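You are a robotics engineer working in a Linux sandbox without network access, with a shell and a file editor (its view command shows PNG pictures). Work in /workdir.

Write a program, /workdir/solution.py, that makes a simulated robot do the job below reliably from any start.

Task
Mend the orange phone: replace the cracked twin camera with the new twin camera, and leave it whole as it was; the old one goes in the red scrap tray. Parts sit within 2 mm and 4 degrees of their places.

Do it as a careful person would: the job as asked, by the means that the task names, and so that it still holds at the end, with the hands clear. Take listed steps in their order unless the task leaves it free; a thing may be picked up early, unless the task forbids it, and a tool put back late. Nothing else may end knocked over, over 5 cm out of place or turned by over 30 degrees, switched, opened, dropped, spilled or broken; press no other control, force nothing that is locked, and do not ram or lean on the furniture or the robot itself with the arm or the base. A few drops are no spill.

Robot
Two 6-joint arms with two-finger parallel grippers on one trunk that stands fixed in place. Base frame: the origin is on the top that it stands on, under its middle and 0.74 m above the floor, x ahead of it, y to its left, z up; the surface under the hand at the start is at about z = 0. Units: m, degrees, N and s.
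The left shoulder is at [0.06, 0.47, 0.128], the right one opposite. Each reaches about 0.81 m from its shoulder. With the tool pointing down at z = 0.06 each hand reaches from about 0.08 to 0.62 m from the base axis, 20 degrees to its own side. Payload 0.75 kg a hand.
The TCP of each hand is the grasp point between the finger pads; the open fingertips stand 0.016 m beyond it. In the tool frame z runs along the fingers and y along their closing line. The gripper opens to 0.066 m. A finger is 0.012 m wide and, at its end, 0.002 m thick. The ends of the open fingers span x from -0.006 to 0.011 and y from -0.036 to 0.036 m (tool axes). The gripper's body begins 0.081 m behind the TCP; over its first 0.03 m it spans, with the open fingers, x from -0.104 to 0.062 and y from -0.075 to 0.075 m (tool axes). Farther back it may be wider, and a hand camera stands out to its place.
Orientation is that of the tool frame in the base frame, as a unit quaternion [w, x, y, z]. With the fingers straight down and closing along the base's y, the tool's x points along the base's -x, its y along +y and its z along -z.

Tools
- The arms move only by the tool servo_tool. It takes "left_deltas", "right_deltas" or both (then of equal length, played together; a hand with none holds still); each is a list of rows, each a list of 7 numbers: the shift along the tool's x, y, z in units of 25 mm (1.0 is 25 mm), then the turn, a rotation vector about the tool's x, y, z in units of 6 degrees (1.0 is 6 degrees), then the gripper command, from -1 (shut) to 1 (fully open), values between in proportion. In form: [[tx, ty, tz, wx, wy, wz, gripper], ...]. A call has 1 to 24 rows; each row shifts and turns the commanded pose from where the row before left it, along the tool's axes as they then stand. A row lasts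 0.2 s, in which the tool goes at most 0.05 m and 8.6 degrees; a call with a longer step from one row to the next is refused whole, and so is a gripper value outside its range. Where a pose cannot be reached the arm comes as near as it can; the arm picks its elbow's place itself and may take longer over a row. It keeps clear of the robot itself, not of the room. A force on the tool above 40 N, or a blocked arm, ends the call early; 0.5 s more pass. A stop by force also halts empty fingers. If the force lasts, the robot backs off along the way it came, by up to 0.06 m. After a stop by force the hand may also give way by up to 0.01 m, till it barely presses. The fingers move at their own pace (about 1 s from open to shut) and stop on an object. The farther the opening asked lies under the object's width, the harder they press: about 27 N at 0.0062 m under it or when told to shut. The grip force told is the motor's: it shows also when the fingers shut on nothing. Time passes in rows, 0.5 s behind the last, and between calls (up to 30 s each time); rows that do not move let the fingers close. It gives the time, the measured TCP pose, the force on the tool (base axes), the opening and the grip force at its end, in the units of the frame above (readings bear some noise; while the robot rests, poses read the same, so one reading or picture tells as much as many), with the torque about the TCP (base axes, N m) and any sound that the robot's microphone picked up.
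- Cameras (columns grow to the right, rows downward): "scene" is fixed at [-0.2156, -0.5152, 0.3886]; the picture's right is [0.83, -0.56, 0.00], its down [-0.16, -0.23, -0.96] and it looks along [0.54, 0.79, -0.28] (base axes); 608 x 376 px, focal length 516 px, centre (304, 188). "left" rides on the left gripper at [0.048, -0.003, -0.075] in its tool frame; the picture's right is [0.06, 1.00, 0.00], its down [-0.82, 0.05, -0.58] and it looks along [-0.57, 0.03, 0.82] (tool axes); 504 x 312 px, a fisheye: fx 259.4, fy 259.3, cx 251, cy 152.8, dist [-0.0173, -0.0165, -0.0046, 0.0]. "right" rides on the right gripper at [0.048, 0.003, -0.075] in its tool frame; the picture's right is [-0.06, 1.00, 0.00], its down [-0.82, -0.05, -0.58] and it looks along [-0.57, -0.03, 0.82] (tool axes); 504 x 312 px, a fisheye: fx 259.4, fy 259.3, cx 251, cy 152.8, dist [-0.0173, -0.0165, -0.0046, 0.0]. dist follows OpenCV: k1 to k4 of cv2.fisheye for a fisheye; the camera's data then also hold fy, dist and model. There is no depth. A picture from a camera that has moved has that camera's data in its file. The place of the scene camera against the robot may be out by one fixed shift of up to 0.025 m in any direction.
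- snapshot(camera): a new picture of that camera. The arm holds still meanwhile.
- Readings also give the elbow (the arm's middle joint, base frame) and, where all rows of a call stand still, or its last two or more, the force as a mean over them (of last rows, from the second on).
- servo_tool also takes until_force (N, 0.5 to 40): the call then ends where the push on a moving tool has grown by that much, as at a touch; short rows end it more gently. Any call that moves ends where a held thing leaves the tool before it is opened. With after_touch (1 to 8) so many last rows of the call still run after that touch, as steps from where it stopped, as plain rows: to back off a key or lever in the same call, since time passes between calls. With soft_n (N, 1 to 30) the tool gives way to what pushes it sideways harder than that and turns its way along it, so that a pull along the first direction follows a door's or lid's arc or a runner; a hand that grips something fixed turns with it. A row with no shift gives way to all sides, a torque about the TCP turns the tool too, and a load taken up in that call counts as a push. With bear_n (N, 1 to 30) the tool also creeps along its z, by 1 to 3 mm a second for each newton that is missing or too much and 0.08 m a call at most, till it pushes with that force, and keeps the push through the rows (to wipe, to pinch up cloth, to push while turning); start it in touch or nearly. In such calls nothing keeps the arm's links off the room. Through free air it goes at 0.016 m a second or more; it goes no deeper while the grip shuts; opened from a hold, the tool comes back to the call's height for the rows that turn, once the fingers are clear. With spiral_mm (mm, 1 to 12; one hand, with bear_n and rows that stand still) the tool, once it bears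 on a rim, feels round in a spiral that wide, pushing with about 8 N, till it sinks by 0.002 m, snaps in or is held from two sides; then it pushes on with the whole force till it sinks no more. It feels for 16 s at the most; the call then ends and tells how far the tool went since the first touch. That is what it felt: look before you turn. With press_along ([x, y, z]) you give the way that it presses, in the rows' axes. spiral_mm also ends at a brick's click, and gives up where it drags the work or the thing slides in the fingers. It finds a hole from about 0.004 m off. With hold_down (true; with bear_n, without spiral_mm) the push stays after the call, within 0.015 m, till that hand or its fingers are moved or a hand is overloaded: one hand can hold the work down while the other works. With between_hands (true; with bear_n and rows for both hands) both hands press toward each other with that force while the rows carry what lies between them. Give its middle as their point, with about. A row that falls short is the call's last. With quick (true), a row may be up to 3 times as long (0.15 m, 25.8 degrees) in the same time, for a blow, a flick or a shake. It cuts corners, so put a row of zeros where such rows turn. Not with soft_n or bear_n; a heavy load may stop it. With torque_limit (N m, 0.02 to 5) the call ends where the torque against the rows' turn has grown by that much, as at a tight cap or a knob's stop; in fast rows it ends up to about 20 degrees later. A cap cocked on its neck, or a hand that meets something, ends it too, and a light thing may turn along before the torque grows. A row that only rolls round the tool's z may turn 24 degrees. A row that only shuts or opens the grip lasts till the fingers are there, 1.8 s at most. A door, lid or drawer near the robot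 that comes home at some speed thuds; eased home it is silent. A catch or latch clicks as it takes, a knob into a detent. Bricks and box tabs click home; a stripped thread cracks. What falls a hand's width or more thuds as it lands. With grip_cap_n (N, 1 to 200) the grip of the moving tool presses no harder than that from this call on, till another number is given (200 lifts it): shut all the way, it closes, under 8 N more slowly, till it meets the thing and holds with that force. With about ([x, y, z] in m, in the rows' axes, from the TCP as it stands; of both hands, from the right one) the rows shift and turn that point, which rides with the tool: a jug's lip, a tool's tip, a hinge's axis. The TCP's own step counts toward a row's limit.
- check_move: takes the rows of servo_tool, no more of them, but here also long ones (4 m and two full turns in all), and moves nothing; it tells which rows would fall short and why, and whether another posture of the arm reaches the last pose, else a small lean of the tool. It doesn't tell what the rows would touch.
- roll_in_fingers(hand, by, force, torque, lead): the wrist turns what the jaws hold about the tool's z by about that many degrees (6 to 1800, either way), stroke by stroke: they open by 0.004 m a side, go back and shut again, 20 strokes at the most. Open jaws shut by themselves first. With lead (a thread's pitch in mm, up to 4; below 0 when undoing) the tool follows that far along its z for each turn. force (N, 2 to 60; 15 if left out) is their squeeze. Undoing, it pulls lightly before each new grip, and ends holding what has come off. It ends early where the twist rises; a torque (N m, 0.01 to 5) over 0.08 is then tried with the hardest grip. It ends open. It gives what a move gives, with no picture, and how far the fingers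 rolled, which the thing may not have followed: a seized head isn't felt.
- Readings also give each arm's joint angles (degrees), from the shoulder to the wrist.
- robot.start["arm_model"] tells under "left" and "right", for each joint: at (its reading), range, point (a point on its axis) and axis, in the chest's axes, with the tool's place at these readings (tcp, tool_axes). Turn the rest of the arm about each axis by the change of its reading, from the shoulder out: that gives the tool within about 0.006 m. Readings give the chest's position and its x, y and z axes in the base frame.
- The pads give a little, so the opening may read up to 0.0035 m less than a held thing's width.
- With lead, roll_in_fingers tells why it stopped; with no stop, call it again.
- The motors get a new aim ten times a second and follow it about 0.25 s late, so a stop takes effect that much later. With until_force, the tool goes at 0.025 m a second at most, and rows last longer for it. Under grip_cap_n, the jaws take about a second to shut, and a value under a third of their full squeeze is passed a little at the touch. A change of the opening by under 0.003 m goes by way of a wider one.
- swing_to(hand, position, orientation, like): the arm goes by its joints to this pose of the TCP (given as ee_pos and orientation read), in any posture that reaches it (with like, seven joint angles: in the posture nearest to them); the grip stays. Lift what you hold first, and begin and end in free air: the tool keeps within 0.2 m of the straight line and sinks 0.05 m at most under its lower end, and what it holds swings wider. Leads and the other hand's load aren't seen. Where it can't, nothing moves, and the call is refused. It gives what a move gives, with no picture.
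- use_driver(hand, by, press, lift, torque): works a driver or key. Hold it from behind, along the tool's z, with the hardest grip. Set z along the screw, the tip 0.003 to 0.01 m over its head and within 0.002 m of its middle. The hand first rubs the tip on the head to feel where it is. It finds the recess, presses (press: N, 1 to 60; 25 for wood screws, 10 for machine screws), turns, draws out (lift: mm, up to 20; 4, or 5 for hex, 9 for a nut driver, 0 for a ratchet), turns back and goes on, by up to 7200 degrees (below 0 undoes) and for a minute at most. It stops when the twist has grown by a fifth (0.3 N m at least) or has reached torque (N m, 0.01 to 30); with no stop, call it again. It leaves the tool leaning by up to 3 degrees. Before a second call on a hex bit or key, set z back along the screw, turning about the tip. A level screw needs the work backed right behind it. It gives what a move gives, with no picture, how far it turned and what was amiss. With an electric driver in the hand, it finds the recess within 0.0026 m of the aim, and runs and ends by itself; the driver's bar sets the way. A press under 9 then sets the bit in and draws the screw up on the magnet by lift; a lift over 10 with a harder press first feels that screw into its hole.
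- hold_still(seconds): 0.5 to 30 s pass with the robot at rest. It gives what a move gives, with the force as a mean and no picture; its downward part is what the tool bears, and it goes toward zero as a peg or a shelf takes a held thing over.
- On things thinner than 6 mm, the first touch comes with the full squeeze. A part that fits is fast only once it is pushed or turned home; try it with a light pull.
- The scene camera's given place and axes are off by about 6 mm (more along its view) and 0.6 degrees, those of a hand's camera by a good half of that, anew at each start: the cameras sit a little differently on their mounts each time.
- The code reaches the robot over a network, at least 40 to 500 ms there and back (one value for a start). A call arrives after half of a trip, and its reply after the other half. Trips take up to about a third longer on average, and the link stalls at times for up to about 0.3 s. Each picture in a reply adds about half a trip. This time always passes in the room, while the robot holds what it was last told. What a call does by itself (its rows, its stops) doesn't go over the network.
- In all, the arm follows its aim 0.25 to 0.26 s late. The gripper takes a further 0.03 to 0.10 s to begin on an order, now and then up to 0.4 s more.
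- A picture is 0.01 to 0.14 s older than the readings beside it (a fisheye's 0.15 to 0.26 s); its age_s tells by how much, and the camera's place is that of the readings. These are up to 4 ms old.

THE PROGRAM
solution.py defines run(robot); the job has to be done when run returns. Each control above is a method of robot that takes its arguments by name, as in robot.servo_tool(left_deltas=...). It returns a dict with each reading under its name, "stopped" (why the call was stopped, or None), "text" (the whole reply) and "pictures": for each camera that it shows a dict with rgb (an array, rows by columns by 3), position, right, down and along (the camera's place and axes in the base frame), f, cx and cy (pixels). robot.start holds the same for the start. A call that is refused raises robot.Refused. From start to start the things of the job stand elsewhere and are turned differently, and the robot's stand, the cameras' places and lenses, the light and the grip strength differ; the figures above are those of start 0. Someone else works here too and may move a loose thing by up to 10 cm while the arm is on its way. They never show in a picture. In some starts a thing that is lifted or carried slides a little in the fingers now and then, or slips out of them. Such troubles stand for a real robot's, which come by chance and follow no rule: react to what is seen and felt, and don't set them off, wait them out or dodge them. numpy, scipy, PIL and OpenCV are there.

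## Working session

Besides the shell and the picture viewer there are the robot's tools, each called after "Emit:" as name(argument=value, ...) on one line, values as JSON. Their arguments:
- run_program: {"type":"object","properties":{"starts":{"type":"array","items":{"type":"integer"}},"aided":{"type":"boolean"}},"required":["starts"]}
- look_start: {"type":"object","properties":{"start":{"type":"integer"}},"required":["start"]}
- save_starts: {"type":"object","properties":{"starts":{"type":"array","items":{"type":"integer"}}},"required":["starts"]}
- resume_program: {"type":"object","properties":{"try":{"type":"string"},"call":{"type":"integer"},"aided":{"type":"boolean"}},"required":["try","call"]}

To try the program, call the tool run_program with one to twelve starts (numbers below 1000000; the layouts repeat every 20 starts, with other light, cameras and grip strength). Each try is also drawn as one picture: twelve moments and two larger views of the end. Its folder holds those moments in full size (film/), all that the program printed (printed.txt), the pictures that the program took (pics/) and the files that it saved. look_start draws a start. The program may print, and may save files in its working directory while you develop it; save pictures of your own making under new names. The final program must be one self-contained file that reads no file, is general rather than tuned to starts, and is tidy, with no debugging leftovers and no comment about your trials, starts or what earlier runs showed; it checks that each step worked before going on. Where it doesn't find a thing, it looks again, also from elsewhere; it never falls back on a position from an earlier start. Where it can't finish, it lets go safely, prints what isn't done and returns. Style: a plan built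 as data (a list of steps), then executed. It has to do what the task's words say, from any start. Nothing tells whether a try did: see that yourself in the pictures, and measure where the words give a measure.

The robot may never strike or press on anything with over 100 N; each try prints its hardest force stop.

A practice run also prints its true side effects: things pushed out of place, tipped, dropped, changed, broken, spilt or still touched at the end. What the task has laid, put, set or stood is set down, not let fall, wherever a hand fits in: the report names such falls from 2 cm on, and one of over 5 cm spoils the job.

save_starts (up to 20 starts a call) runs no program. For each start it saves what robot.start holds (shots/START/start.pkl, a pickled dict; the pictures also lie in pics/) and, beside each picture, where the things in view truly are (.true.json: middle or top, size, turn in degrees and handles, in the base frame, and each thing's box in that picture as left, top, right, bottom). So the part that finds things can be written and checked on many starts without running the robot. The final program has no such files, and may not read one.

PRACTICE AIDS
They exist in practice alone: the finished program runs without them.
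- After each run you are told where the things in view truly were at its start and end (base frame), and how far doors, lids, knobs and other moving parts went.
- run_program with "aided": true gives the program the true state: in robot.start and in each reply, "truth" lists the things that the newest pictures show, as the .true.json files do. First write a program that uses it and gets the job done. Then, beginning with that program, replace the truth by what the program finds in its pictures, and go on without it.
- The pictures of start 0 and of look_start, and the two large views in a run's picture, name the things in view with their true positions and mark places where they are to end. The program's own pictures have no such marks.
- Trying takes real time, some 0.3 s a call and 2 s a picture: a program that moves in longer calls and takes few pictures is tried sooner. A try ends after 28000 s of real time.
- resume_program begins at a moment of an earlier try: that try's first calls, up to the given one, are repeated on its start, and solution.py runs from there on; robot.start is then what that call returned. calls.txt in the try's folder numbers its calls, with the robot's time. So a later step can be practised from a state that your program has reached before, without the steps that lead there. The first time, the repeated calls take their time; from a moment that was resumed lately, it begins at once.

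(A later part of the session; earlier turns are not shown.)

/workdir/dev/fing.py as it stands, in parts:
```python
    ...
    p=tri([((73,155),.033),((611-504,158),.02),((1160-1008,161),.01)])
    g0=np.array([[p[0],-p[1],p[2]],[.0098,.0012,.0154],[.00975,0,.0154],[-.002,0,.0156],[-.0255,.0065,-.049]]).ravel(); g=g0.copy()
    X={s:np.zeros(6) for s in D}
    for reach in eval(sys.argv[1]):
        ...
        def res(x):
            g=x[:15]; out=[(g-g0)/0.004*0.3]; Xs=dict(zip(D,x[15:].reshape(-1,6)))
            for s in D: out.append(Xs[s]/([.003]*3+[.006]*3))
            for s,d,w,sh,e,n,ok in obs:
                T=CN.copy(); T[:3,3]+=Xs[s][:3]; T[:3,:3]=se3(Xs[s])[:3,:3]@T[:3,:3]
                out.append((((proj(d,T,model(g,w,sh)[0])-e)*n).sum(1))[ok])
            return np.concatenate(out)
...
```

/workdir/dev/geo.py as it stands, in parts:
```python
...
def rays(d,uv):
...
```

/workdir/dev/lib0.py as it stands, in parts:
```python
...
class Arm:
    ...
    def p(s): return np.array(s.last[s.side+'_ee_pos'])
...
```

View /workdir/dev/a.png

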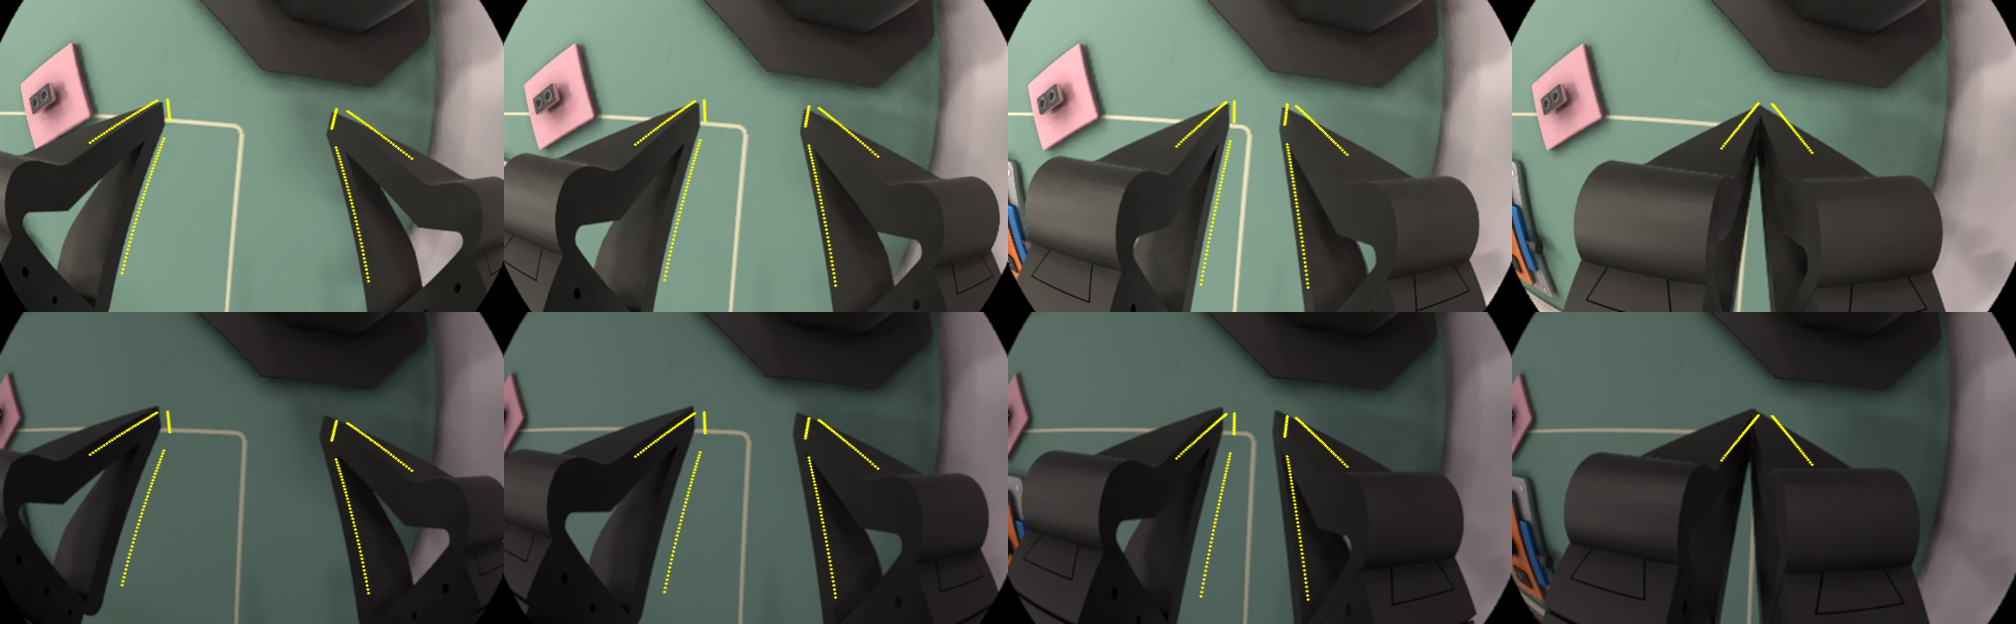

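```bash
cd /workdir && python3 - <<'E'
s=open('dev/fing.py').read()
s=s.replace("    g0=np.array([[p[0],-p[1],p[2]]","""    r1,r2,r3=[T0[:3,:3]@rays(d,u) for u in ((160,103),(53,151),(140,159))]
    n=np.cross(r1,r2); t=(n@[0,.033,0])/(n@r3); p=T0[:3,3]+t*r3; print('p',p)
    g0=np.array([[p[0],-p[1],p[2]]""")
s=s.replace("X={s:np.zeros(6) for s in D}","X={s:np.r_[np.array(v)/1000,0,0,0] for s,v in zip(D,[[.3,1.3,1],[-.5,.3,2.8],[3,2.6,-.8],[-1,5,-2.5]])}")
open('dev/fing.py','w').write(s)
E
python3 dev/fing.py "[6,4,3,2,2,2]" 2>/dev/null| tail -29
```

```text
[ 0.0145 -0.0119 -0.03  ]
p [ 0.0098 -0.0277 -0.0235]
6 0.1722199053215674
4 0.1275470655631219
3 0.1536256134762968
2 0.13843107913143443
2 0.12606126875964208
2 0.12952195321622462
[[ 16.1507  14.9638 -22.7537]
 [  2.3173 -11.6272  41.2879]
 [  9.5317  -0.0212  15.0548]
 [ -2.4819  -0.0678  15.0837]
 [-24.7052   6.2666 -47.3557]]
0 [-0.0951  0.9419  0.2626] [-0.3613  0.1698 -0.554 ]
2 [-1.2093  0.1897  2.6612] [-0.2305 -0.0166 -0.1033]
9 [ 2.7564  2.5252 -1.408 ] [-0.3101 -0.0151  0.0089]
15 [-1.3983  4.8982 -2.902 ] [ 0.2478 -0.1458 -0.3466]
0 0.066 [ 0.41  0.06 -0.05  0.01 -0.04  0.09]
0 0.04 [ 0.2  -0.02  0.02 -0.2   0.03 -0.04]
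0 0.02 [-0.2  -0.06  0.07 -0.72 -0.12 -0.03]
2 0.066 [ 0.33  0.1  -0.    0.09 -0.09 -0.01]
2 0.04 [ 0.17  0.01  0.02 -0.17  0.04  0.02]
2 0.02 [-0.11  0.05  0.01 -0.69  0.02 -0.04]
9 0.066 [ 0.36  0.14 -0.01  0.09  0.03 -0.05]
9 0.04 [ 0.06  0.18 -0.04 -0.25  0.15 -0.08]
9 0.02 [-0.44 -0.04 -0.04 -0.72  0.02 -0.11]
15 0.066 [ 0.18 -0.05  0.01  0.1  -0.2   0.01]
15 0.04 [-0.04  0.02  0.04 -0.12 -0.02  0.03]
15 0.02 [-0.17 -0.03  0.1  -0.33  0.03  0.06]
```

```bash
cd /workdir && python3 - <<'E'
s=open('dev/fing.py').read()
s=s.replace("g0=np.array([[p[0],-p[1],p[2]],[.0098,.0012,.0154],[.00975,0,.0154],[-.002,0,.0156],[-.0255,.0065,-.049]]).ravel()","g0=np.array([[.01615,.01496,-.02275],[.008,.0,.0150],[.0095,0,.0154],[-.0025,0,.0156],[-.0255,.0065,-.049]]).ravel(); W=np.full(15,75.); W[[2,5,6,14]]=1e5")
s=s.replace("(g-g0)/0.004*0.3","(g-g0)*W")
open('dev/fing.py','w').write(s)
E
python3 dev/fing.py "[6,4,3,2,2,2,2]" 2>/dev/null| tail -24
```

```text
2 0.14430061342359862
2 0.1440661206247969
2 0.14416966613200907
[[ 15.7801  16.137  -22.75  ]
 [  8.3635  -0.4923  15.    ]
 [  9.5     -0.0335  15.3605]
 [ -2.4064  -0.0593  15.4655]
 [-26.0558   6.5245 -49.    ]]
0 [-0.1566  0.8186  0.5474] [-0.402   0.2131 -0.6039]
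2 [-1.148   0.0983  3.0462] [-0.2687 -0.0621 -0.1364]
9 [ 2.707   2.4195 -1.1039] [-0.3497  0.0207 -0.0266]
15 [-1.379   4.9077 -2.5241] [ 0.2429 -0.171  -0.3249]
0 0.066 [ 0.44  0.06  0.02  0.    0.04 -0.04]
0 0.04 [ 0.06 -0.04  0.03 -0.33  0.03 -0.09]
0 0.02 [-0.31 -0.12  0.04 -0.85 -0.08 -0.02]
2 0.066 [ 0.42  0.11  0.07  0.12 -0.08 -0.08]
2 0.04 [ 0.01 -0.05  0.02 -0.42  0.08  0.  ]
2 0.02 [-0.27 -0.11  0.04 -1.    0.05  0.  ]
9 0.066 [ 0.27  0.16  0.01  0.09  0.02 -0.07]
9 0.04 [-0.1  -0.01  0.01 -0.44  0.23 -0.07]
9 0.02 [-0.4  -0.08 -0.06 -0.86  0.08 -0.09]
15 0.066 [ 0.26 -0.05  0.02  0.23 -0.18 -0.01]
15 0.04 [-0.07 -0.07  0.05 -0.23 -0.05  0.02]
15 0.02 [-0.48 -0.1   0.08 -0.61  0.02  0.11]
```

View /workdir/dev/a.png

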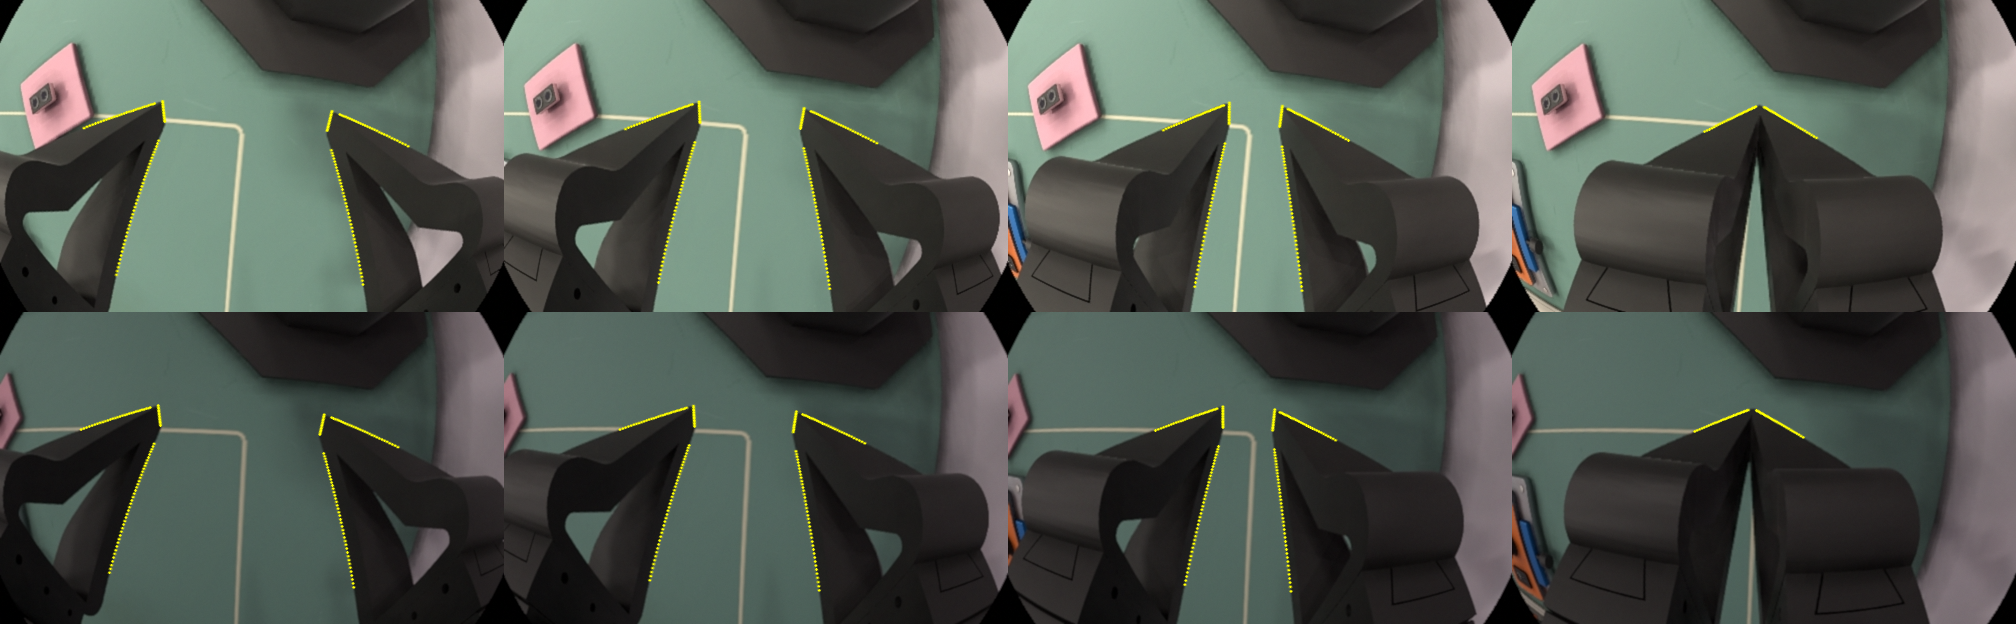

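```bash
cd /workdir && python3 - <<'E'
s=open('dev/fing.py').read()
s=s.replace("                out.append((((proj","                if not sh: out.append((((proj")
open('dev/fing.py','w').write(s)
E
python3 dev/fing.py "[6,4,3,2,2,2,2]" 2>/dev/null| tail -24
```

```text
2 0.1070290123725319
2 0.1091081213290144
2 0.10416969523241112
[[ 14.918   18.673  -22.75  ]
 [  7.6511   1.6012  15.    ]
 [  9.5     -0.0134  15.382 ]
 [ -2.3795  -0.0641  15.4607]
 [-26.0122   6.5176 -49.    ]]
0 [-0.1369  0.7532  0.5482] [-0.4181  0.2152 -0.643 ]
2 [-1.1222  0.1026  3.0349] [-0.2626 -0.0678 -0.1341]
9 [ 2.7388  2.3503 -1.0523] [-0.3625  0.0423 -0.0719]
15 [-1.3749  4.8578 -2.6146] [ 0.2353 -0.1888 -0.3666]
0 0.066 [ 0.09  0.04  0.08 -0.09  0.   -0.04]
0 0.04 [ 0.12 -0.07  0.01 -0.08  0.04 -0.03]
0 0.02 [ 0.17 -0.12  0.04 -0.17 -0.03  0.  ]
2 0.066 [-0.02  0.09  0.08 -0.05 -0.03 -0.09]
2 0.04 [ 0.15 -0.05  0.02 -0.03  0.09  0.  ]
2 0.02 [ 0.15 -0.01  0.01 -0.12  0.07  0.01]
9 0.066 [ 0.01  0.03  0.06 -0.08 -0.   -0.06]
9 0.04 [ 0.1  -0.02  0.02 -0.13  0.19 -0.08]
9 0.02 [ 0.16 -0.11 -0.04 -0.12  0.07 -0.06]
15 0.066 [-0.    0.01  0.04 -0.02 -0.1  -0.07]
15 0.04 [ 0.04 -0.03 -0.   -0.07  0.01  0.03]
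15 0.02 [ 0.18 -0.03  0.07 -0.1   0.06  0.04]
```

```bash
cd /workdir && grep -h -o "[^.]*commanded pose[^.]*\." -r runs/006_start*/calls.txt runs/006_start*/printed.txt 2>/dev/null | sort | uniq -c | head; python3 - <<'E'
import pickle
seen=set()
for s in (0,2,9,15):
    for e in pickle.load(open(f'/workdir/runs/006_start{s}/fr.pkl','rb'))['data']:
        t=e['r']['text'].split('time_s')[0]
        if t[:30] not in seen: seen.add(t[:30]); print(repr(t),'|',e['r']['stopped'])
print(e['r'].keys())
E
sed -n 1,6p runs/006_start0/calls.txt | cut -c1-250; cat dev/logm.py; python3 dev/logm.py 2>&1 | tail -1
```

```text
'' | None
dict_keys(['stopped', 'text', 'time_s', 'left_ee_pos', 'left_orientation', 'left_wrist_force', 'left_torque', 'left_width', 'left_finger_force', 'left_joint angles', 'left_elbow', 'right_ee_pos', 'right_orientation', 'right_wrist_force', 'right_torque', 'right_width', 'right_finger_force', 'right_joint angles', 'right_elbow', "left joints allow a turn about the tool's z of", 'chest position', 'chest axes', 'hardest press of base, trunk or arm so far', 'stops so far'])
1 2.9 s servo_tool
2 5.4 s servo_tool
3 7.6 s servo_tool
4 7.8 s snapshot
5 9.5 s servo_tool
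6 9.7 s snapshot
import sys,cv2,numpy as np,pickle
run,out,cols,sc=sys.argv[1],sys.argv[2],int(sys.argv[3]),float(sys.argv[4])
log=pickle.load(open(run+'/log.pkl','rb'))
ims=[]
for i in map(int,sys.argv[5:]):
    im=list(log[i]['pictures'].values())[0]['rgb'][...,::-1]
    im=cv2.resize(im,None,fx=sc,fy=sc,interpolation=cv2.INTER_CUBIC)
    cv2.putText(im,f"{i} {log[i].get('tag','')}",(5,15),0,0.5,(0,255,255),1); ims.append(im)
while len(ims)%cols: ims.append(np.zeros_like(ims[0]))
cv2.imwrite(out,np.vstack([np.hstack(ims[i:i+cols]) for i in range(0,len(ims),cols)]))
IndexError: list index out of range
```

```bash
cd /workdir && grep -h -i -o ".\{0,200\}command.\{0,120\}" -r runs/00*/*.txt runs/00*/*.json* 2>/dev/null | cut -c1-330 | sort | uniq -c | sort -rn | head -6; ls runs/006_start0 runs/003_start0; python3 dev/logm.py runs/003_start0 dev/a.png 3 1.3 14 15 16 17 18 19
```

```text
runs/003_start0:
calls.txt
film
film.png
log.pkl
pics
printed.txt
solution.py

runs/006_start0:
calls.txt
film
film.png
fr.pkl
pics
printed.txt
solution.py
```

View /workdir/dev/a.png

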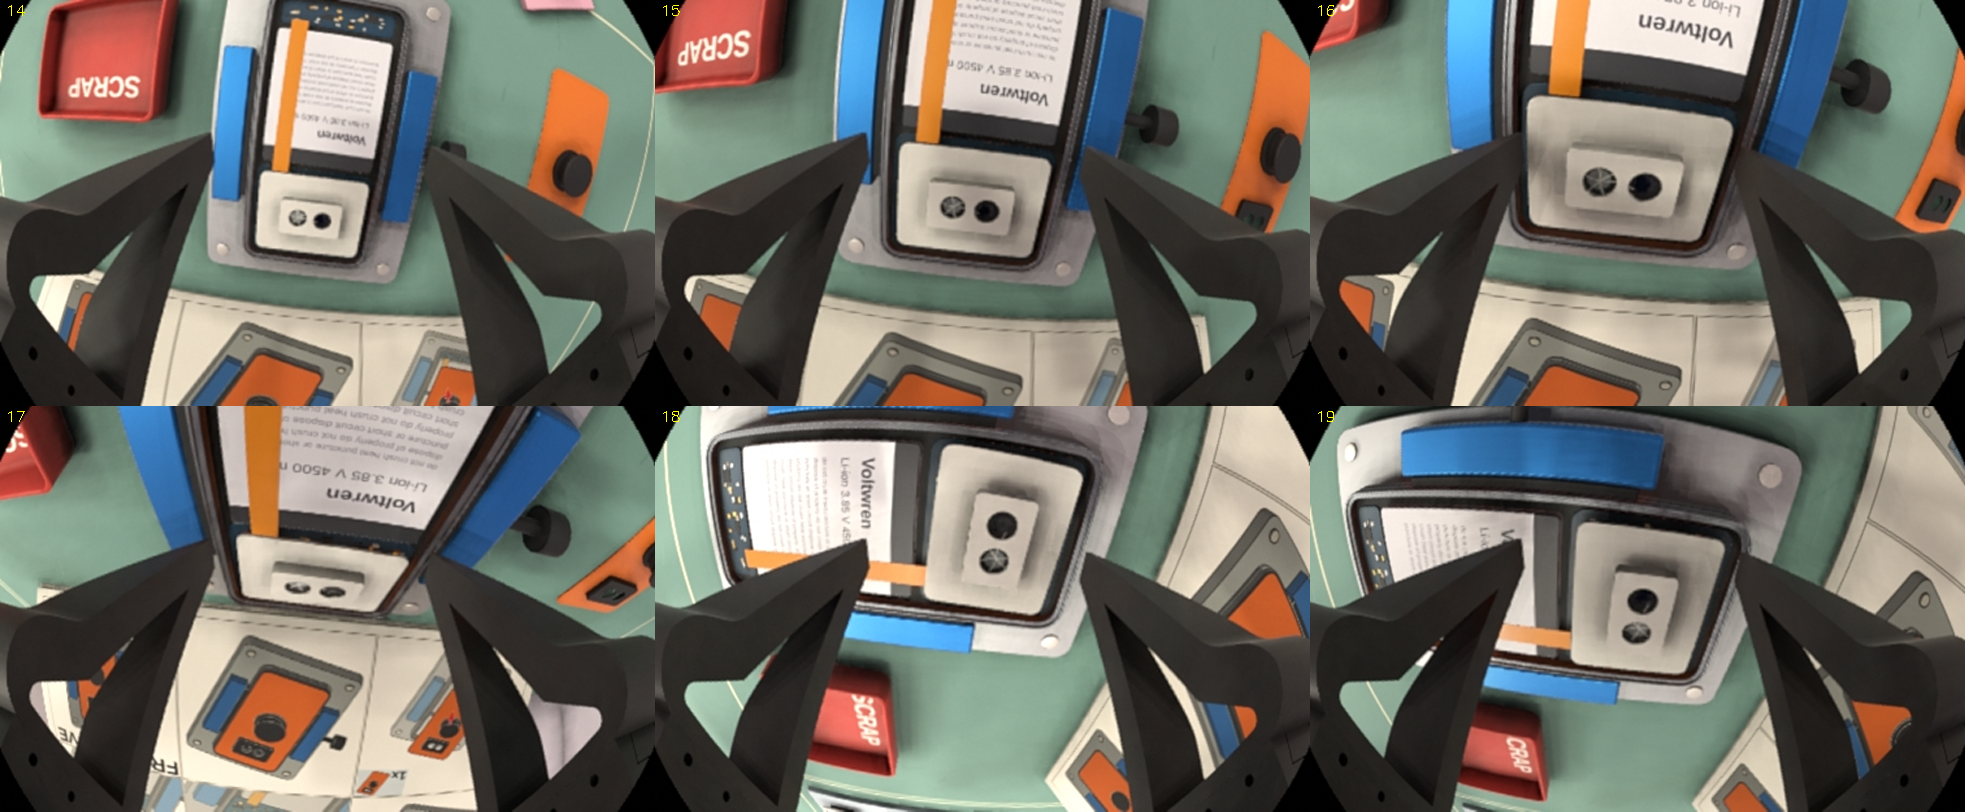

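```bash
mkdir -p /workdir/src && cd /workdir && cat > src/a_geom.py <<'E'
import cv2
import numpy as np
from scipy.spatial.transform import Rotation

inv = np.linalg.inv
norm = np.linalg.norm
MM = 0.001


# ---------------------------------------------------------------- poses

def pose(position=(0, 0, 0), turn=(0, 0, 0)):
    """4 x 4 pose from a position and a rotation vector or matrix."""
    T = np.eye(4)
    turn = np.asarray(turn, float)
    T[:3, :3] = turn if turn.ndim == 2 else Rotation.from_rotvec(turn).as_matrix()
    T[:3, 3] = position
    return T


def flat(x, y, z=0.0, yaw=0.0):
    """Pose of a thing that lies level."""
    return pose((x, y, z), (0, 0, yaw))


def raised(T, dz):
    return pose((0, 0, dz)) @ T


def twist(T):
    """Position and rotation vector of a pose."""
    return np.r_[T[:3, 3], Rotation.from_matrix(T[:3, :3]).as_rotvec()]


def gap(A, B):
    """Shift and turn from pose A to pose B, in the axes that both are given in."""
    return np.r_[B[:3, 3] - A[:3, 3], Rotation.from_matrix(B[:3, :3] @ A[:3, :3].T).as_rotvec()]


def nudged(T, step):
    """Pose T, shifted and turned about its own origin by a step as gap gives it."""
    return pose(T[:3, 3] + step[:3], Rotation.from_rotvec(step[3:]).as_matrix() @ T[:3, :3])


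def apply(T, points):
    return np.asarray(points) @ T[:3, :3].T + T[:3, 3]


def yaw_of(T):
    return np.arctan2(T[1, 0], T[0, 0])


def tilt_of(T):
    return np.arccos(np.clip(T[2, 2], -1, 1))


def levelled(T, z):
    return flat(T[0, 3], T[1, 3], z, yaw_of(T))


def squared(matrix):
    """The rotation nearest to a matrix."""
    u, _, v = np.linalg.svd(matrix)
    return u @ v


def read_pose(reply, side):
    w, x, y, z = reply[side + '_orientation']
    return pose(reply[side + '_ee_pos'], Rotation.from_quat([x, y, z, w]).as_matrix())


FINGERS_DOWN = pose(turn=(0, np.pi, 0))
E
cat > src/b_see.py <<'E'


# ---------------------------------------------------------------- pictures and outlines

BRIGHT = np.array([1, 1, 1]) / 3
WARM = np.array([0.7, 0, -0.7])
NOT_GREEN = np.array([1, -2, 1.0])


def rounded(box, z, spacing):
    """Points and outward normals round a level box (x, y, half x, half y, corner radius)."""
    cx, cy, hx, hy, r = box
    points, normals = [], []
    for axis, half, span in ((0, hx, hy - r), (1, hy, hx - r)):
        count = int(round(2 * span / spacing))
        for side in (1, -1):
            for t in (np.arange(count) + 0.5) / max(count, 1) * 2 - 1:
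                points.append(np.roll([side * half, t * span], axis))
                normals.append(np.roll([side, 0], axis))
    count = 4 * int(round(r * np.pi / 2 / spacing))
    for angle in (np.arange(count) + 0.5) / max(count, 1) * 2 * np.pi:
        n = np.array([np.cos(angle), np.sin(angle)])
        points.append(n * r + np.sign(n) * [hx - r, hy - r])
        normals.append(n)
    count = len(points)
    return np.c_[np.array(points) + [cx, cy], np.full(count, z)], np.c_[np.array(normals), np.zeros(count)]


def outside(points, box):
    """Signed distance of points from a level box, seen from above."""
    cx, cy, hx, hy, r = box
    q = np.abs(points[..., :2] - [cx, cy]) - [hx - r, hy - r]
    return norm(np.maximum(q, 0), axis=-1) + np.minimum(q.max(-1), 0) - r


class Shape:
    """The edges by which a thing is known, and the blocks with which it hides things. All in mm.

    An edge is (box, top, foot, tint, spacing, keep). The inside has more of the tint than the outside.
    Where the edge faces the camera, it shows at the height of its foot; without a foot it is left out there.
    A block is (box, foot, top).
    """

    def __init__(self, edges, blocks=()):
        parts = []
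        for box, top, foot, tint, spacing, *keep in edges:
            p, n = rounded(box, top, spacing)
            if keep:
                wanted = keep[0](p, n)
                p, n = p[wanted], n[wanted]
            parts.append((p * MM, n, np.full(len(p), np.nan if foot is None else foot * MM),
                          np.tile(tint, (len(p), 1)), np.full(len(p), len(parts))))
        self.points, self.normals, self.feet, self.tints, self.groups = map(np.concatenate, zip(*parts))
        self.blocks = [(np.array(box) * MM, foot * MM, top * MM) for box, foot, top in blocks]

    def hides(self, points, eye, margin):
        hidden = np.zeros(len(points), bool)
        for box, foot, top in self.blocks:
            for z in np.linspace(foot, top, 2 + int((top - foot) / 0.004)):
                share = (z - points[:, 2]) / (eye[2] - points[:, 2])
                crossing = points + share[:, None] * (eye - points)
                hidden |= (top > points[:, 2] + margin) & (share > 0) & (outside(crossing, box) < margin)
        return hidden

    def outline(self, place, others=()):
        """Points, normals, tangents, tints and groups of the edges in sight. Places are in the camera's frame."""
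        eye = inv(place)[:3, 3]
        points = self.points.copy()
        facing = ((eye - points) * self.normals).sum(1) > 0
        points[facing, 2] = self.feet[facing]
        seen = ~np.isnan(points[:, 2])
        seen &= ~self.hides(np.where(seen[:, None], self.points, 0), eye, 0.5 * MM)
        for shape, there in others:
            seen &= ~shape.hides(apply(inv(there) @ place, np.nan_to_num(points)), inv(there)[:3, 3], 1.2 * MM)
        normals = self.normals[seen]
        return points[seen], normals, np.cross([0, 0, 1], normals), self.tints[seen], self.groups[seen]


# Corners of a finger's outline in the tool frame, y from its pad: outer edge (2), tip (2), inner edge.
FINGER = np.array([[14.92, 18.67, -22.75], [7.65, 1.6, 15], [9.5, 0, 15.4], [-2.4, -0.05, 15.45], [-26, 6.5, -49]]) * MM
TIP = np.array([2.6, 0, 15.4]) * MM


class Fingers:
    """The outline of both fingers at one opening."""

    def __init__(self, opening):
        self.opening = opening

    def corners(self, side):
        return (FINGER + [0, self.opening / 2, 0]) * [1, side, 1]

    def outline(self, place, others=()):
        parts = []
        for side in (1, -1):
            c = self.corners(side)
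            for a, b, out, count in ((0, 1, (1, side, 0.3), 30), (2, 3, (0, -side, 0), 14), (3, 4, (0.3, -side, 0), 40)):
                points = c[a] + np.linspace(0.2 if a == 2 else 0.1, 0.88, count)[:, None] * (c[b] - c[a])
                parts.append([points] + [np.tile(v, (count, 1)) for v in (out, (c[b] - c[a]) / norm(c[b] - c[a]), -BRIGHT)]
                             + [np.full(count, len(parts))])
        return tuple(map(np.concatenate, zip(*parts)))


class Picture:
    """A picture of the hand's fisheye camera."""

    def __init__(self, data):
        self.focal = np.array([data['f'], data['fy']])
        self.centre = np.array([data['cx'], data['cy']])
        self.bend = np.r_[np.array(data['dist'])[::-1], 1]
        self.rgb = cv2.GaussianBlur(np.float32(data['rgb']), (0, 0), 0.7)
        lit = np.uint8(data['rgb'].max(-1) > 5)
        self.rgb *= 130 / np.percentile(self.rgb.mean(-1)[lit > 0], 75)
        lit = cv2.morphologyEx(lit, cv2.MORPH_CLOSE, np.ones((15, 15), np.uint8))
        self.clear = cv2.erode(lit, np.ones((7, 7), np.uint8), borderValue=0)

    def project(self, points):
        r = np.hypot(points[..., 0], points[..., 1]) + 1e-12
        angle = np.minimum(np.arctan2(r, points[..., 2]), 1.35)
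        return self.centre + self.focal * points[..., :2] * (angle * np.polyval(self.bend, angle ** 2) / r)[..., None]

    def mask_fingers(self, tool, opening):
        """Leave out what the fingers cover; tool is the tool's pose in the camera's frame."""
        for side in (1, -1):
            c = Fingers(opening).corners(side)
            wing = [0, side * 0.08, 0]
            ring = np.array([c[0] + wing + [0.01, 0, 0], c[0], c[1], c[3], c[4] + (c[4] - c[3]) * 0.15, c[4] + wing + [0, 0, -0.03]])
            line = np.vstack([np.linspace(a, b, 12) for a, b in zip(ring, np.roll(ring, -1, 0))])
            polygon = np.int32(np.round(self.project(apply(tool, line))))
            cv2.fillPoly(self.clear, [polygon], 0)
            cv2.polylines(self.clear, [polygon], True, 0, 5)

    def sample(self, pixels, image=None, how=cv2.INTER_CUBIC):
        grid = np.float32(pixels).reshape(-1, pixels.shape[-2], 2)
        values = cv2.remap(self.rgb if image is None else image, grid, None, how)
        return values.reshape(pixels.shape[:-1] + values.shape[2:])

    def shows(self, pixels):
        return self.sample(pixels, self.clear, cv2.INTER_NEAREST) > 0

    def edges(self, place, outline, reach):
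        """For each outline point in view: the nearest fitting edge within reach pixels, and its strength."""
        points, normals, tangents, tints, groups = outline
        at = self.project(apply(place, points))
        along = self.project(apply(place, points + tangents * 1e-4)) - at
        along /= norm(along, axis=1, keepdims=True) + 1e-12
        across = along[:, ::-1] * [1, -1]
        across *= np.sign((across * (self.project(apply(place, points + normals * 1e-4)) - at)).sum(1))[:, None]
        steps = np.arange(-reach - 1, reach + 1.01, 0.25)
        line = at[:, None] + steps[:, None] * across[:, None]
        profile = sum((self.sample(line + k * along[:, None]) * tints[:, None]).sum(-1) for k in (-1, 0, 1)) / 3
        slope, steps = profile[:, :-4] - profile[:, 4:], steps[2:-2]
        peaks = (slope[:, 1:-1] >= slope[:, :-2]) & (slope[:, 1:-1] > slope[:, 2:])
        merit = np.where(peaks, slope[:, 1:-1] / (1 + (steps[1:-1] / reach) ** 2), -1)
        best, row = merit.argmax(1) + 1, np.arange(len(points))
        a, b, c = (slope[row, best + k] for k in (-1, 0, 1))
        offset = steps[best] + 0.125 * (a - c) / np.minimum(a - 2 * b + c, -1e-6) * (merit.max(1) > 0)
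        found = at + offset[:, None] * across
        view = self.shows(at[None])[0]
        strength = np.where(self.shows(found[None])[0] & (merit.max(1) > 0), b, 0)
        return points[view], found[view], across[view], strength[view], groups[view]

    def fit(self, shape, place, doubt, reaches=(6, 4, 2.5, 2), others=(), prior=None):
        """Fit a shape to the edges. doubt is how far (m, radians) it may lie from the prior, in its own axes."""
        prior = place if prior is None else prior
        pull = 1 / np.repeat(doubt, 6 // len(doubt))
        result = Fit(place, 0.0, 0, np.diag(1 / pull ** 2), {})
        for reach in reaches:
            outline = shape.outline(place, others)
            if len(outline[0]) < 8:
                return result
            points, found, across, strength, groups = self.edges(place, outline, reach)
            if len(points) < 8:
                return result
            trust = np.clip((strength - 2) / 6, 0, 1)
            for width in (reach / 2, reach / 4, reach / 6, reach / 6):
                at = self.project(apply(place, points))
                miss = ((at - found) * across).sum(1)
                moves = [apply(place, points + d) for d in np.eye(3) * 1e-5]
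                moves += [apply(place, points + np.cross(d, points)) for d in np.eye(3) * 1e-5]
                slopes = np.array([((self.project(m) - at) * across).sum(1) for m in moves]).T / 1e-5
                weighted = slopes.T * trust / (1 + (miss / width) ** 2) ** 2 / 0.6 ** 2
                spread = inv(weighted @ slopes + np.diag(pull ** 2))
                step = -spread @ (weighted @ miss + pull ** 2 * twist(inv(prior) @ place))
                place = place @ pose(step[:3], step[3:])
        good = (np.abs(miss) < 0.8) & (strength > 3.5)
        shares = {int(g): good[groups == g].mean() for g in np.unique(groups)}
        return Fit(place, good.mean(), int(good.sum()), spread, shares)


class Fit:
    """A fitted place with the share and number of edge points that agree, and its covariance."""

    def __init__(self, place, share, count, spread, shares):
        self.place, self.share, self.count, self.spread, self.shares = place, share, count, spread, shares
E
cat > dev/h.py <<'E'
import pickle,glob,sys,os,json
exec(open('/workdir/src/a_geom.py').read()); exec(open('/workdir/src/b_see.py').read())
np.set_printoptions(precision=3, suppress=True, linewidth=200)
def campose(d): return pose(d['position'],squared(np.array([d['right'],d['down'],d['along']]).T))
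CN=pose([.048,-.0029,-.0742],squared(np.array([[.0599,-.8166,-.574],[.9982,.0491,.0342],[.0003,-.5751,.8181]])))
def tw(T): t=twist(T); return np.r_[t[:3]*1000,np.degrees(t[3:])]
def draw(P,items,sc=2,crop=None,gamma=0.8):
    im=np.uint8(255*np.clip(P.rgb[...,::-1]/230,0,1)**gamma)
    im[P.clear==0]=im[P.clear==0]//2+[40,0,0]
    im=cv2.resize(im,None,fx=sc,fy=sc,interpolation=cv2.INTER_CUBIC)
    for shape,place,*o in items:
        ol=shape.outline(place,*o)
        if not len(ol[0]): continue
        p,f,a,s,g=P.edges(place,ol,2); at=P.project(apply(place,p)); good=(np.abs(((at-f)*a).sum(1))<.8)&(s>3.5)
        for u,k in zip(at,good): cv2.circle(im,tuple(np.round(((u+.5)*sc-.5)*8).astype(int)),8,(0,255,0) if k else (0,0,255),-1,cv2.LINE_AA,3)
    if crop is not None: im=im[int(crop[1]*sc):int(crop[3]*sc),int(crop[0]*sc):int(crop[2]*sc)]
    return im
def sheet(ims,cols,path='/workdir/dev/a.png'):
    ims=list(ims)
    while len(ims)%cols: ims.append(np.zeros_like(ims[0]))
    cv2.imwrite(path,np.vstack([np.hstack(ims[i:i+cols]) for i in range(0,len(ims),cols)]))
def ortho(P,place,c,half,z,res,grid=0.005,gamma=0.6):
    xs=np.arange(half[0],-half[0],-res)+c[0]; ys=np.arange(half[1],-half[1],-res)+c[1]
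    X,Y=np.meshgrid(xs,ys,indexing='ij'); Q=np.stack([X,Y,np.full_like(X,z)],-1)
    im=P.sample(P.project(apply(place,Q)),getattr(P,'raw',None)); im=np.uint8(255*np.clip(im[...,::-1]/230,0,1)**gamma).copy()
    if grid:
        for gx in np.arange(-int(half[0]/grid),int(half[0]/grid)+1)*grid:
            for gy in np.arange(-int(half[1]/grid),int(half[1]/grid)+1)*grid:
                cv2.circle(im,(int(round((half[1]-gy)/res)),int(round((half[0]-gx)/res))),1 if abs(gx)+abs(gy)>1e-9 else 3,(0,255,255),-1)
    return im
E
cat > dev/t2.py <<'E'
from h import *
ims=[];X=[]
for i in range(20):
    s=pickle.load(open(f'shots/{i}/start.pkl','rb')); P=Picture(s['pictures']['left'])
    f=P.fit(Fingers(.066),inv(CN),(.004,.006),(14,10,6,4,2.5,2)); M=inv(f.place)
    print(i,tw(pose(M[:3,3]-CN[:3,3],M[:3,:3]@CN[:3,:3].T)),round(f.share,2),np.sqrt(np.diag(f.spread))*1000); X.append(tw(pose(M[:3,3]-CN[:3,3],M[:3,:3]@CN[:3,:3].T)))
    im=draw(P,[(Fingers(.066),f.place)],1); P.mask_fingers(f.place,.066)
    ims.append(im if i%2 else draw(P,[],1))
print(np.mean(X,0),np.std(X,0))
sheet(ims[:12],4)
E
python3 dev/t2.py
```

```text
0 [-0.176  0.816  0.59  -0.376  0.216 -0.622] 0.96 [0.054 0.045 0.104 1.911 2.526 1.603]
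1 [-4.941 -0.062  5.066  0.112  0.278  0.049] 0.99 [0.043 0.039 0.097 1.674 1.984 1.253]
2 [-1.224 -0.014  3.118 -0.31  -0.032 -0.175] 0.97 [0.048 0.044 0.108 1.814 2.152 1.434]
3 [ 2.949 -1.338 -7.688 -0.156  0.096 -0.325] 0.98 [0.054 0.045 0.116 1.912 2.444 1.602]
4 [-1.58  -4.421 -6.323 -0.337  0.198 -0.19 ] 0.98 [0.052 0.043 0.113 1.845 2.438 1.464]
5 [ 5.539 -0.106 -5.44  -0.151  0.21   0.186] 0.98 [0.061 0.051 0.13  2.137 2.666 1.806]
6 [-2.283  0.959 -1.135 -0.167  0.462 -0.079] 0.99 [0.047 0.041 0.101 1.749 2.205 1.362]
7 [-3.142 -4.42   0.386  0.003  0.045 -0.618] 0.96 [0.047 0.041 0.101 1.773 2.165 1.365]
8 [ 1.558 -1.133 -0.651 -0.087 -0.086 -0.372] 0.98 [0.052 0.045 0.11  1.883 2.311 1.601]
9 [ 2.697  2.33  -1.024 -0.345  0.035 -0.083] 0.96 [0.053 0.045 0.105 1.864 2.36  1.608]
10 [ 2.195  3.035 -5.102 -0.616  0.007 -0.046] 0.96 [0.052 0.046 0.114 1.89  2.353 1.612]
11 [ 0.151 -1.742 -5.156 -0.537 -0.024 -0.248] 0.98 [0.053 0.045 0.122 1.917 2.394 1.461]
12 [ 1.858  0.963 -3.956 -0.401  0.494 -0.214] 0.98 [0.052 0.045 0.113 1.952 2.393 1.562]
13 [-4.431  0.667 -0.41   0.026  0.327 -0.237] 0.96 [0.046 0.041 0.108 1.75  2.139 1.285]
14 [-5.899 -3.909  3.767 -0.244 -0.056  0.282] 0.68 [0.061 0.059 0.158 2.204 2.738 1.482]
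15 [-1.494  4.817 -2.695  0.23  -0.104 -0.378] 1.0 [0.049 0.043 0.112 1.823 2.262 1.398]
16 [ 4.189  0.713 -5.125 -0.737  0.081 -0.274] 0.99 [0.054 0.046 0.112 1.945 2.429 1.686]
17 [-0.353  3.132 -2.355 -0.352 -0.078  0.114] 0.99 [0.048 0.042 0.103 1.77  2.236 1.426]
18 [-1.709 -1.195 -1.36   0.016  0.178 -0.11 ] 0.95 [0.051 0.043 0.105 1.844 2.359 1.499]
19 [-6.977  0.585  3.492  0.007  0.078 -0.047] 0.65 [0.13  0.069 0.116 2.809 3.441 3.735]
[-0.654 -0.016 -1.6   -0.221  0.116 -0.169] [3.304 2.381 3.549 0.245 0.171 0.229]
```

View /workdir/dev/a.png

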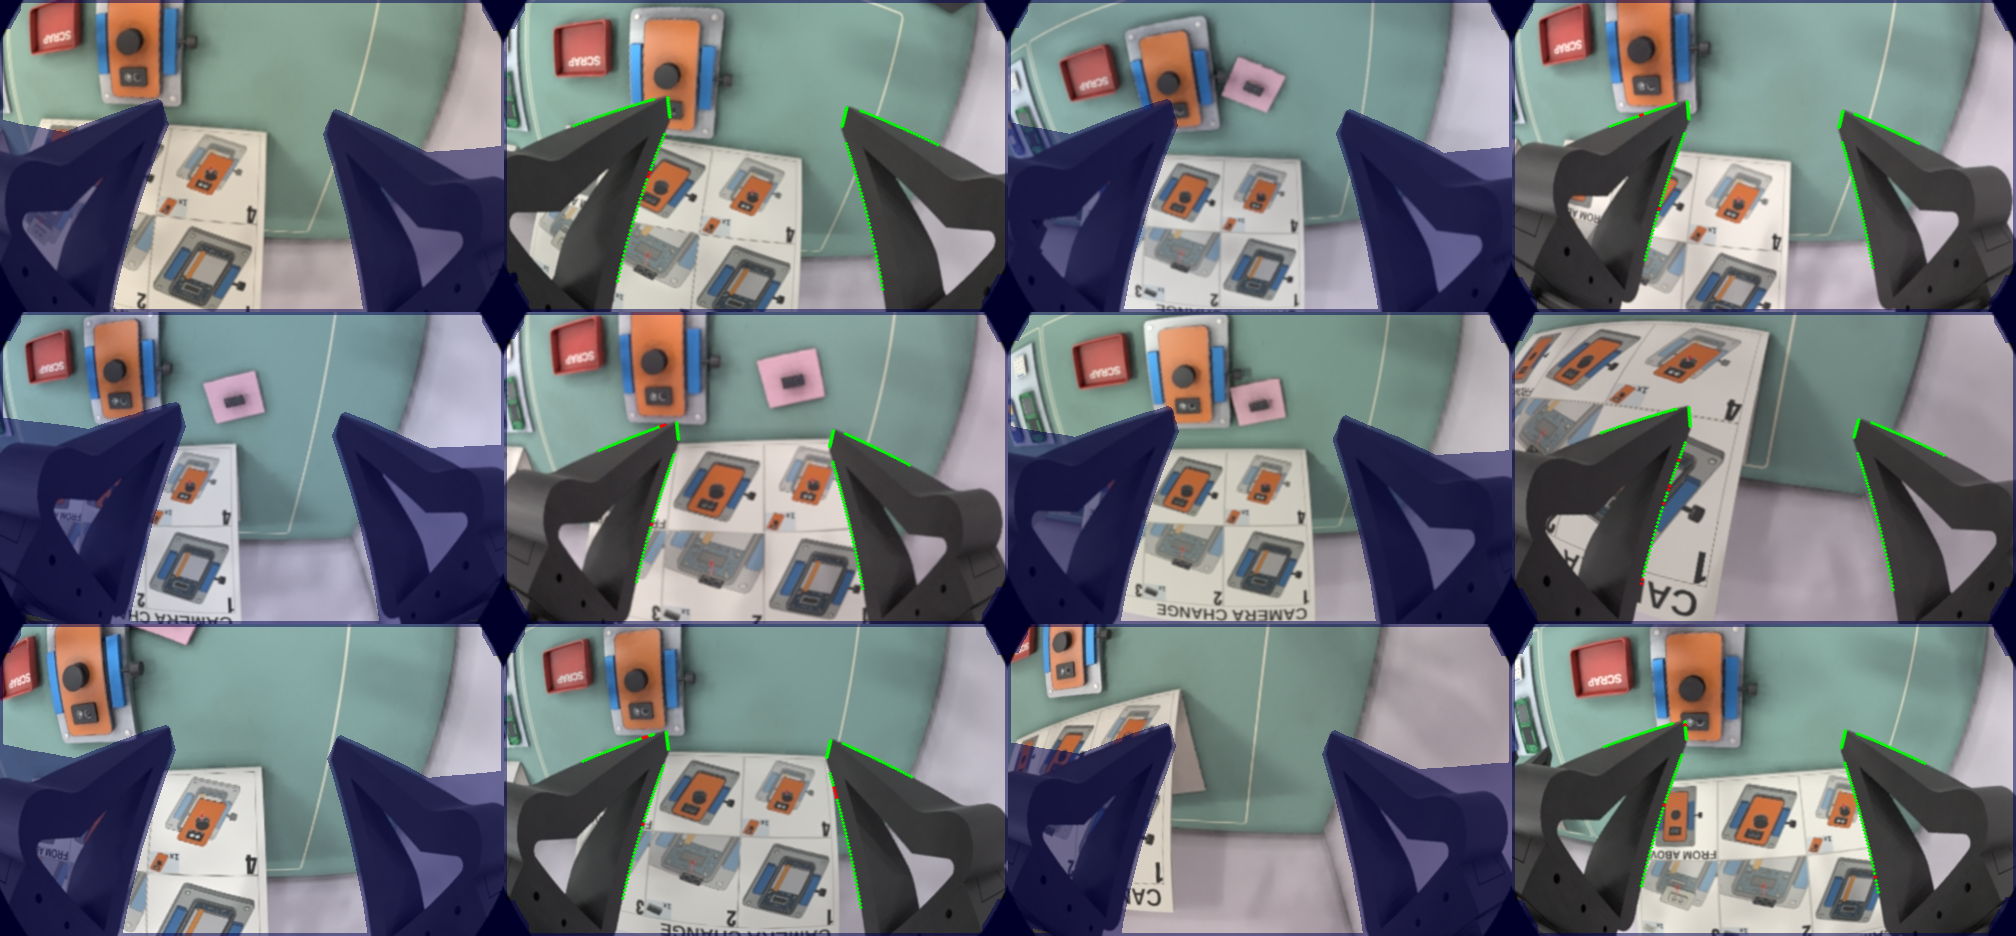

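```bash
cd /workdir && sed -n '/^def run/,$p' runs/005_start0/solution.py; cat dev/fr2.py; python3 dev/fr2.py 2>&1 | cut -c1-170 | head -120
```

```text
def run(robot):
    K=Kin(robot.start); b=Arm(robot,'right')
    b.go([0.25,-0.35,0.25],down())
    r=b.last; C=readT(r); q=K.ik(C,readq(r)); data=[]
    st={'C':C,'r':r}
    def path(Ts,tag='',pic=False,x=None):
        rows=[]
        for T in Ts:
            C=st['C']; rows.append([float(v) for v in np.r_[C[:3,:3].T@(T[:3,3]-C[:3,3])/0.025,np.degrees(rvec(C[:3,:3].T@T[:3,:3]))/6,1]]); st['C']=T
        r=robot.servo_tool(left_deltas=rows)
        e={'C':T,'r':{k:v for k,v in r.items() if k not in('pictures','truth')},'tag':tag,'x':x}
        data.append(e); st['r']=r
    T=pose([0.38,0.1,0.10],down(0,0)); q1=K.ik(T,q)
    path([K.fk(q+(q1-q)*k/12) for k in range(1,13)])
    mid=np.radians([-0.03,-0.8,0.25,0.3,0,0]); half=np.radians([0.2,1.3,0.35,0.3,0.35,0.35])
    def now(): return K.ik(readT(st['r']),readq(st['r']))
    for j in [1,2,0,4,3]:
        e=np.eye(6)[j]
        c=now()+mid; path([K.fk(c)],'centre')
        for sg in (1,-1):
            c=now()+mid
            for k in range(16):
                path([K.fk(c+sg*e*(half[j]*0.8+np.radians(0.07*k)))],f'ramp{j}',x=sg*(np.degrees(half[j])*0.8+0.07*k))
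            c=now()+mid; path([K.fk(c)],'centre')
            path([K.fk(c)],'wait')
        for sg in (1,-1):
            for A in [0,0.1,0.2,0.3,0.4,0.5,0.6,0.8,1.0,0.3,0.3,0.3]:
                c=now()+mid
                path([K.fk(c+sg*e*(half[j]+np.radians(A))),K.fk(c)],f'pulse{j}',x=sg*(np.degrees(half[j])+A))
    pickle.dump({'start':robot.start,'data':data},open('fr.pkl','wb'))
import sys; sys.path.insert(0,'dev')
from geo import *
from kin import *
D=pickle.load(open(sys.argv[1]+'/fr.pkl','rb')); K=Kin(D['start'])
prev=None
for e in D['data']:
    r=e['r']; qr=readq(r); T=readT(r)
    qc=K.ik(e['C'],qr); qi=K.ik(T,qr); _,J=K.fk(qi,True)
    f=lambda v:' '.join('%5.2f'%x for x in v)
    if prev is not None:
        dp=T[:3,3]-prev[:3,3]; j=int(e['tag'][-1]) if e['tag'][-1].isdigit() else 1
        v=J[:3,j]; d=dp@v/(v@v)
        print('%-7s %5.2f'%(e['tag'],e['x'] or 0),'step %6.3f'%np.degrees(d),'c-q %5.2f'%np.degrees(qc-qi)[j],'dp',f(dp*1000),'F',r['left_wrist_force'])
    prev=T
Traceback (most recent call last):
  File "/workdir/dev/fr2.py", line 4, in <module>
    D=pickle.load(open(sys.argv[1]+'/fr.pkl','rb')); K=Kin(D['start'])
                       ~~~~~~~~^^^
IndexError: list index out of range
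```

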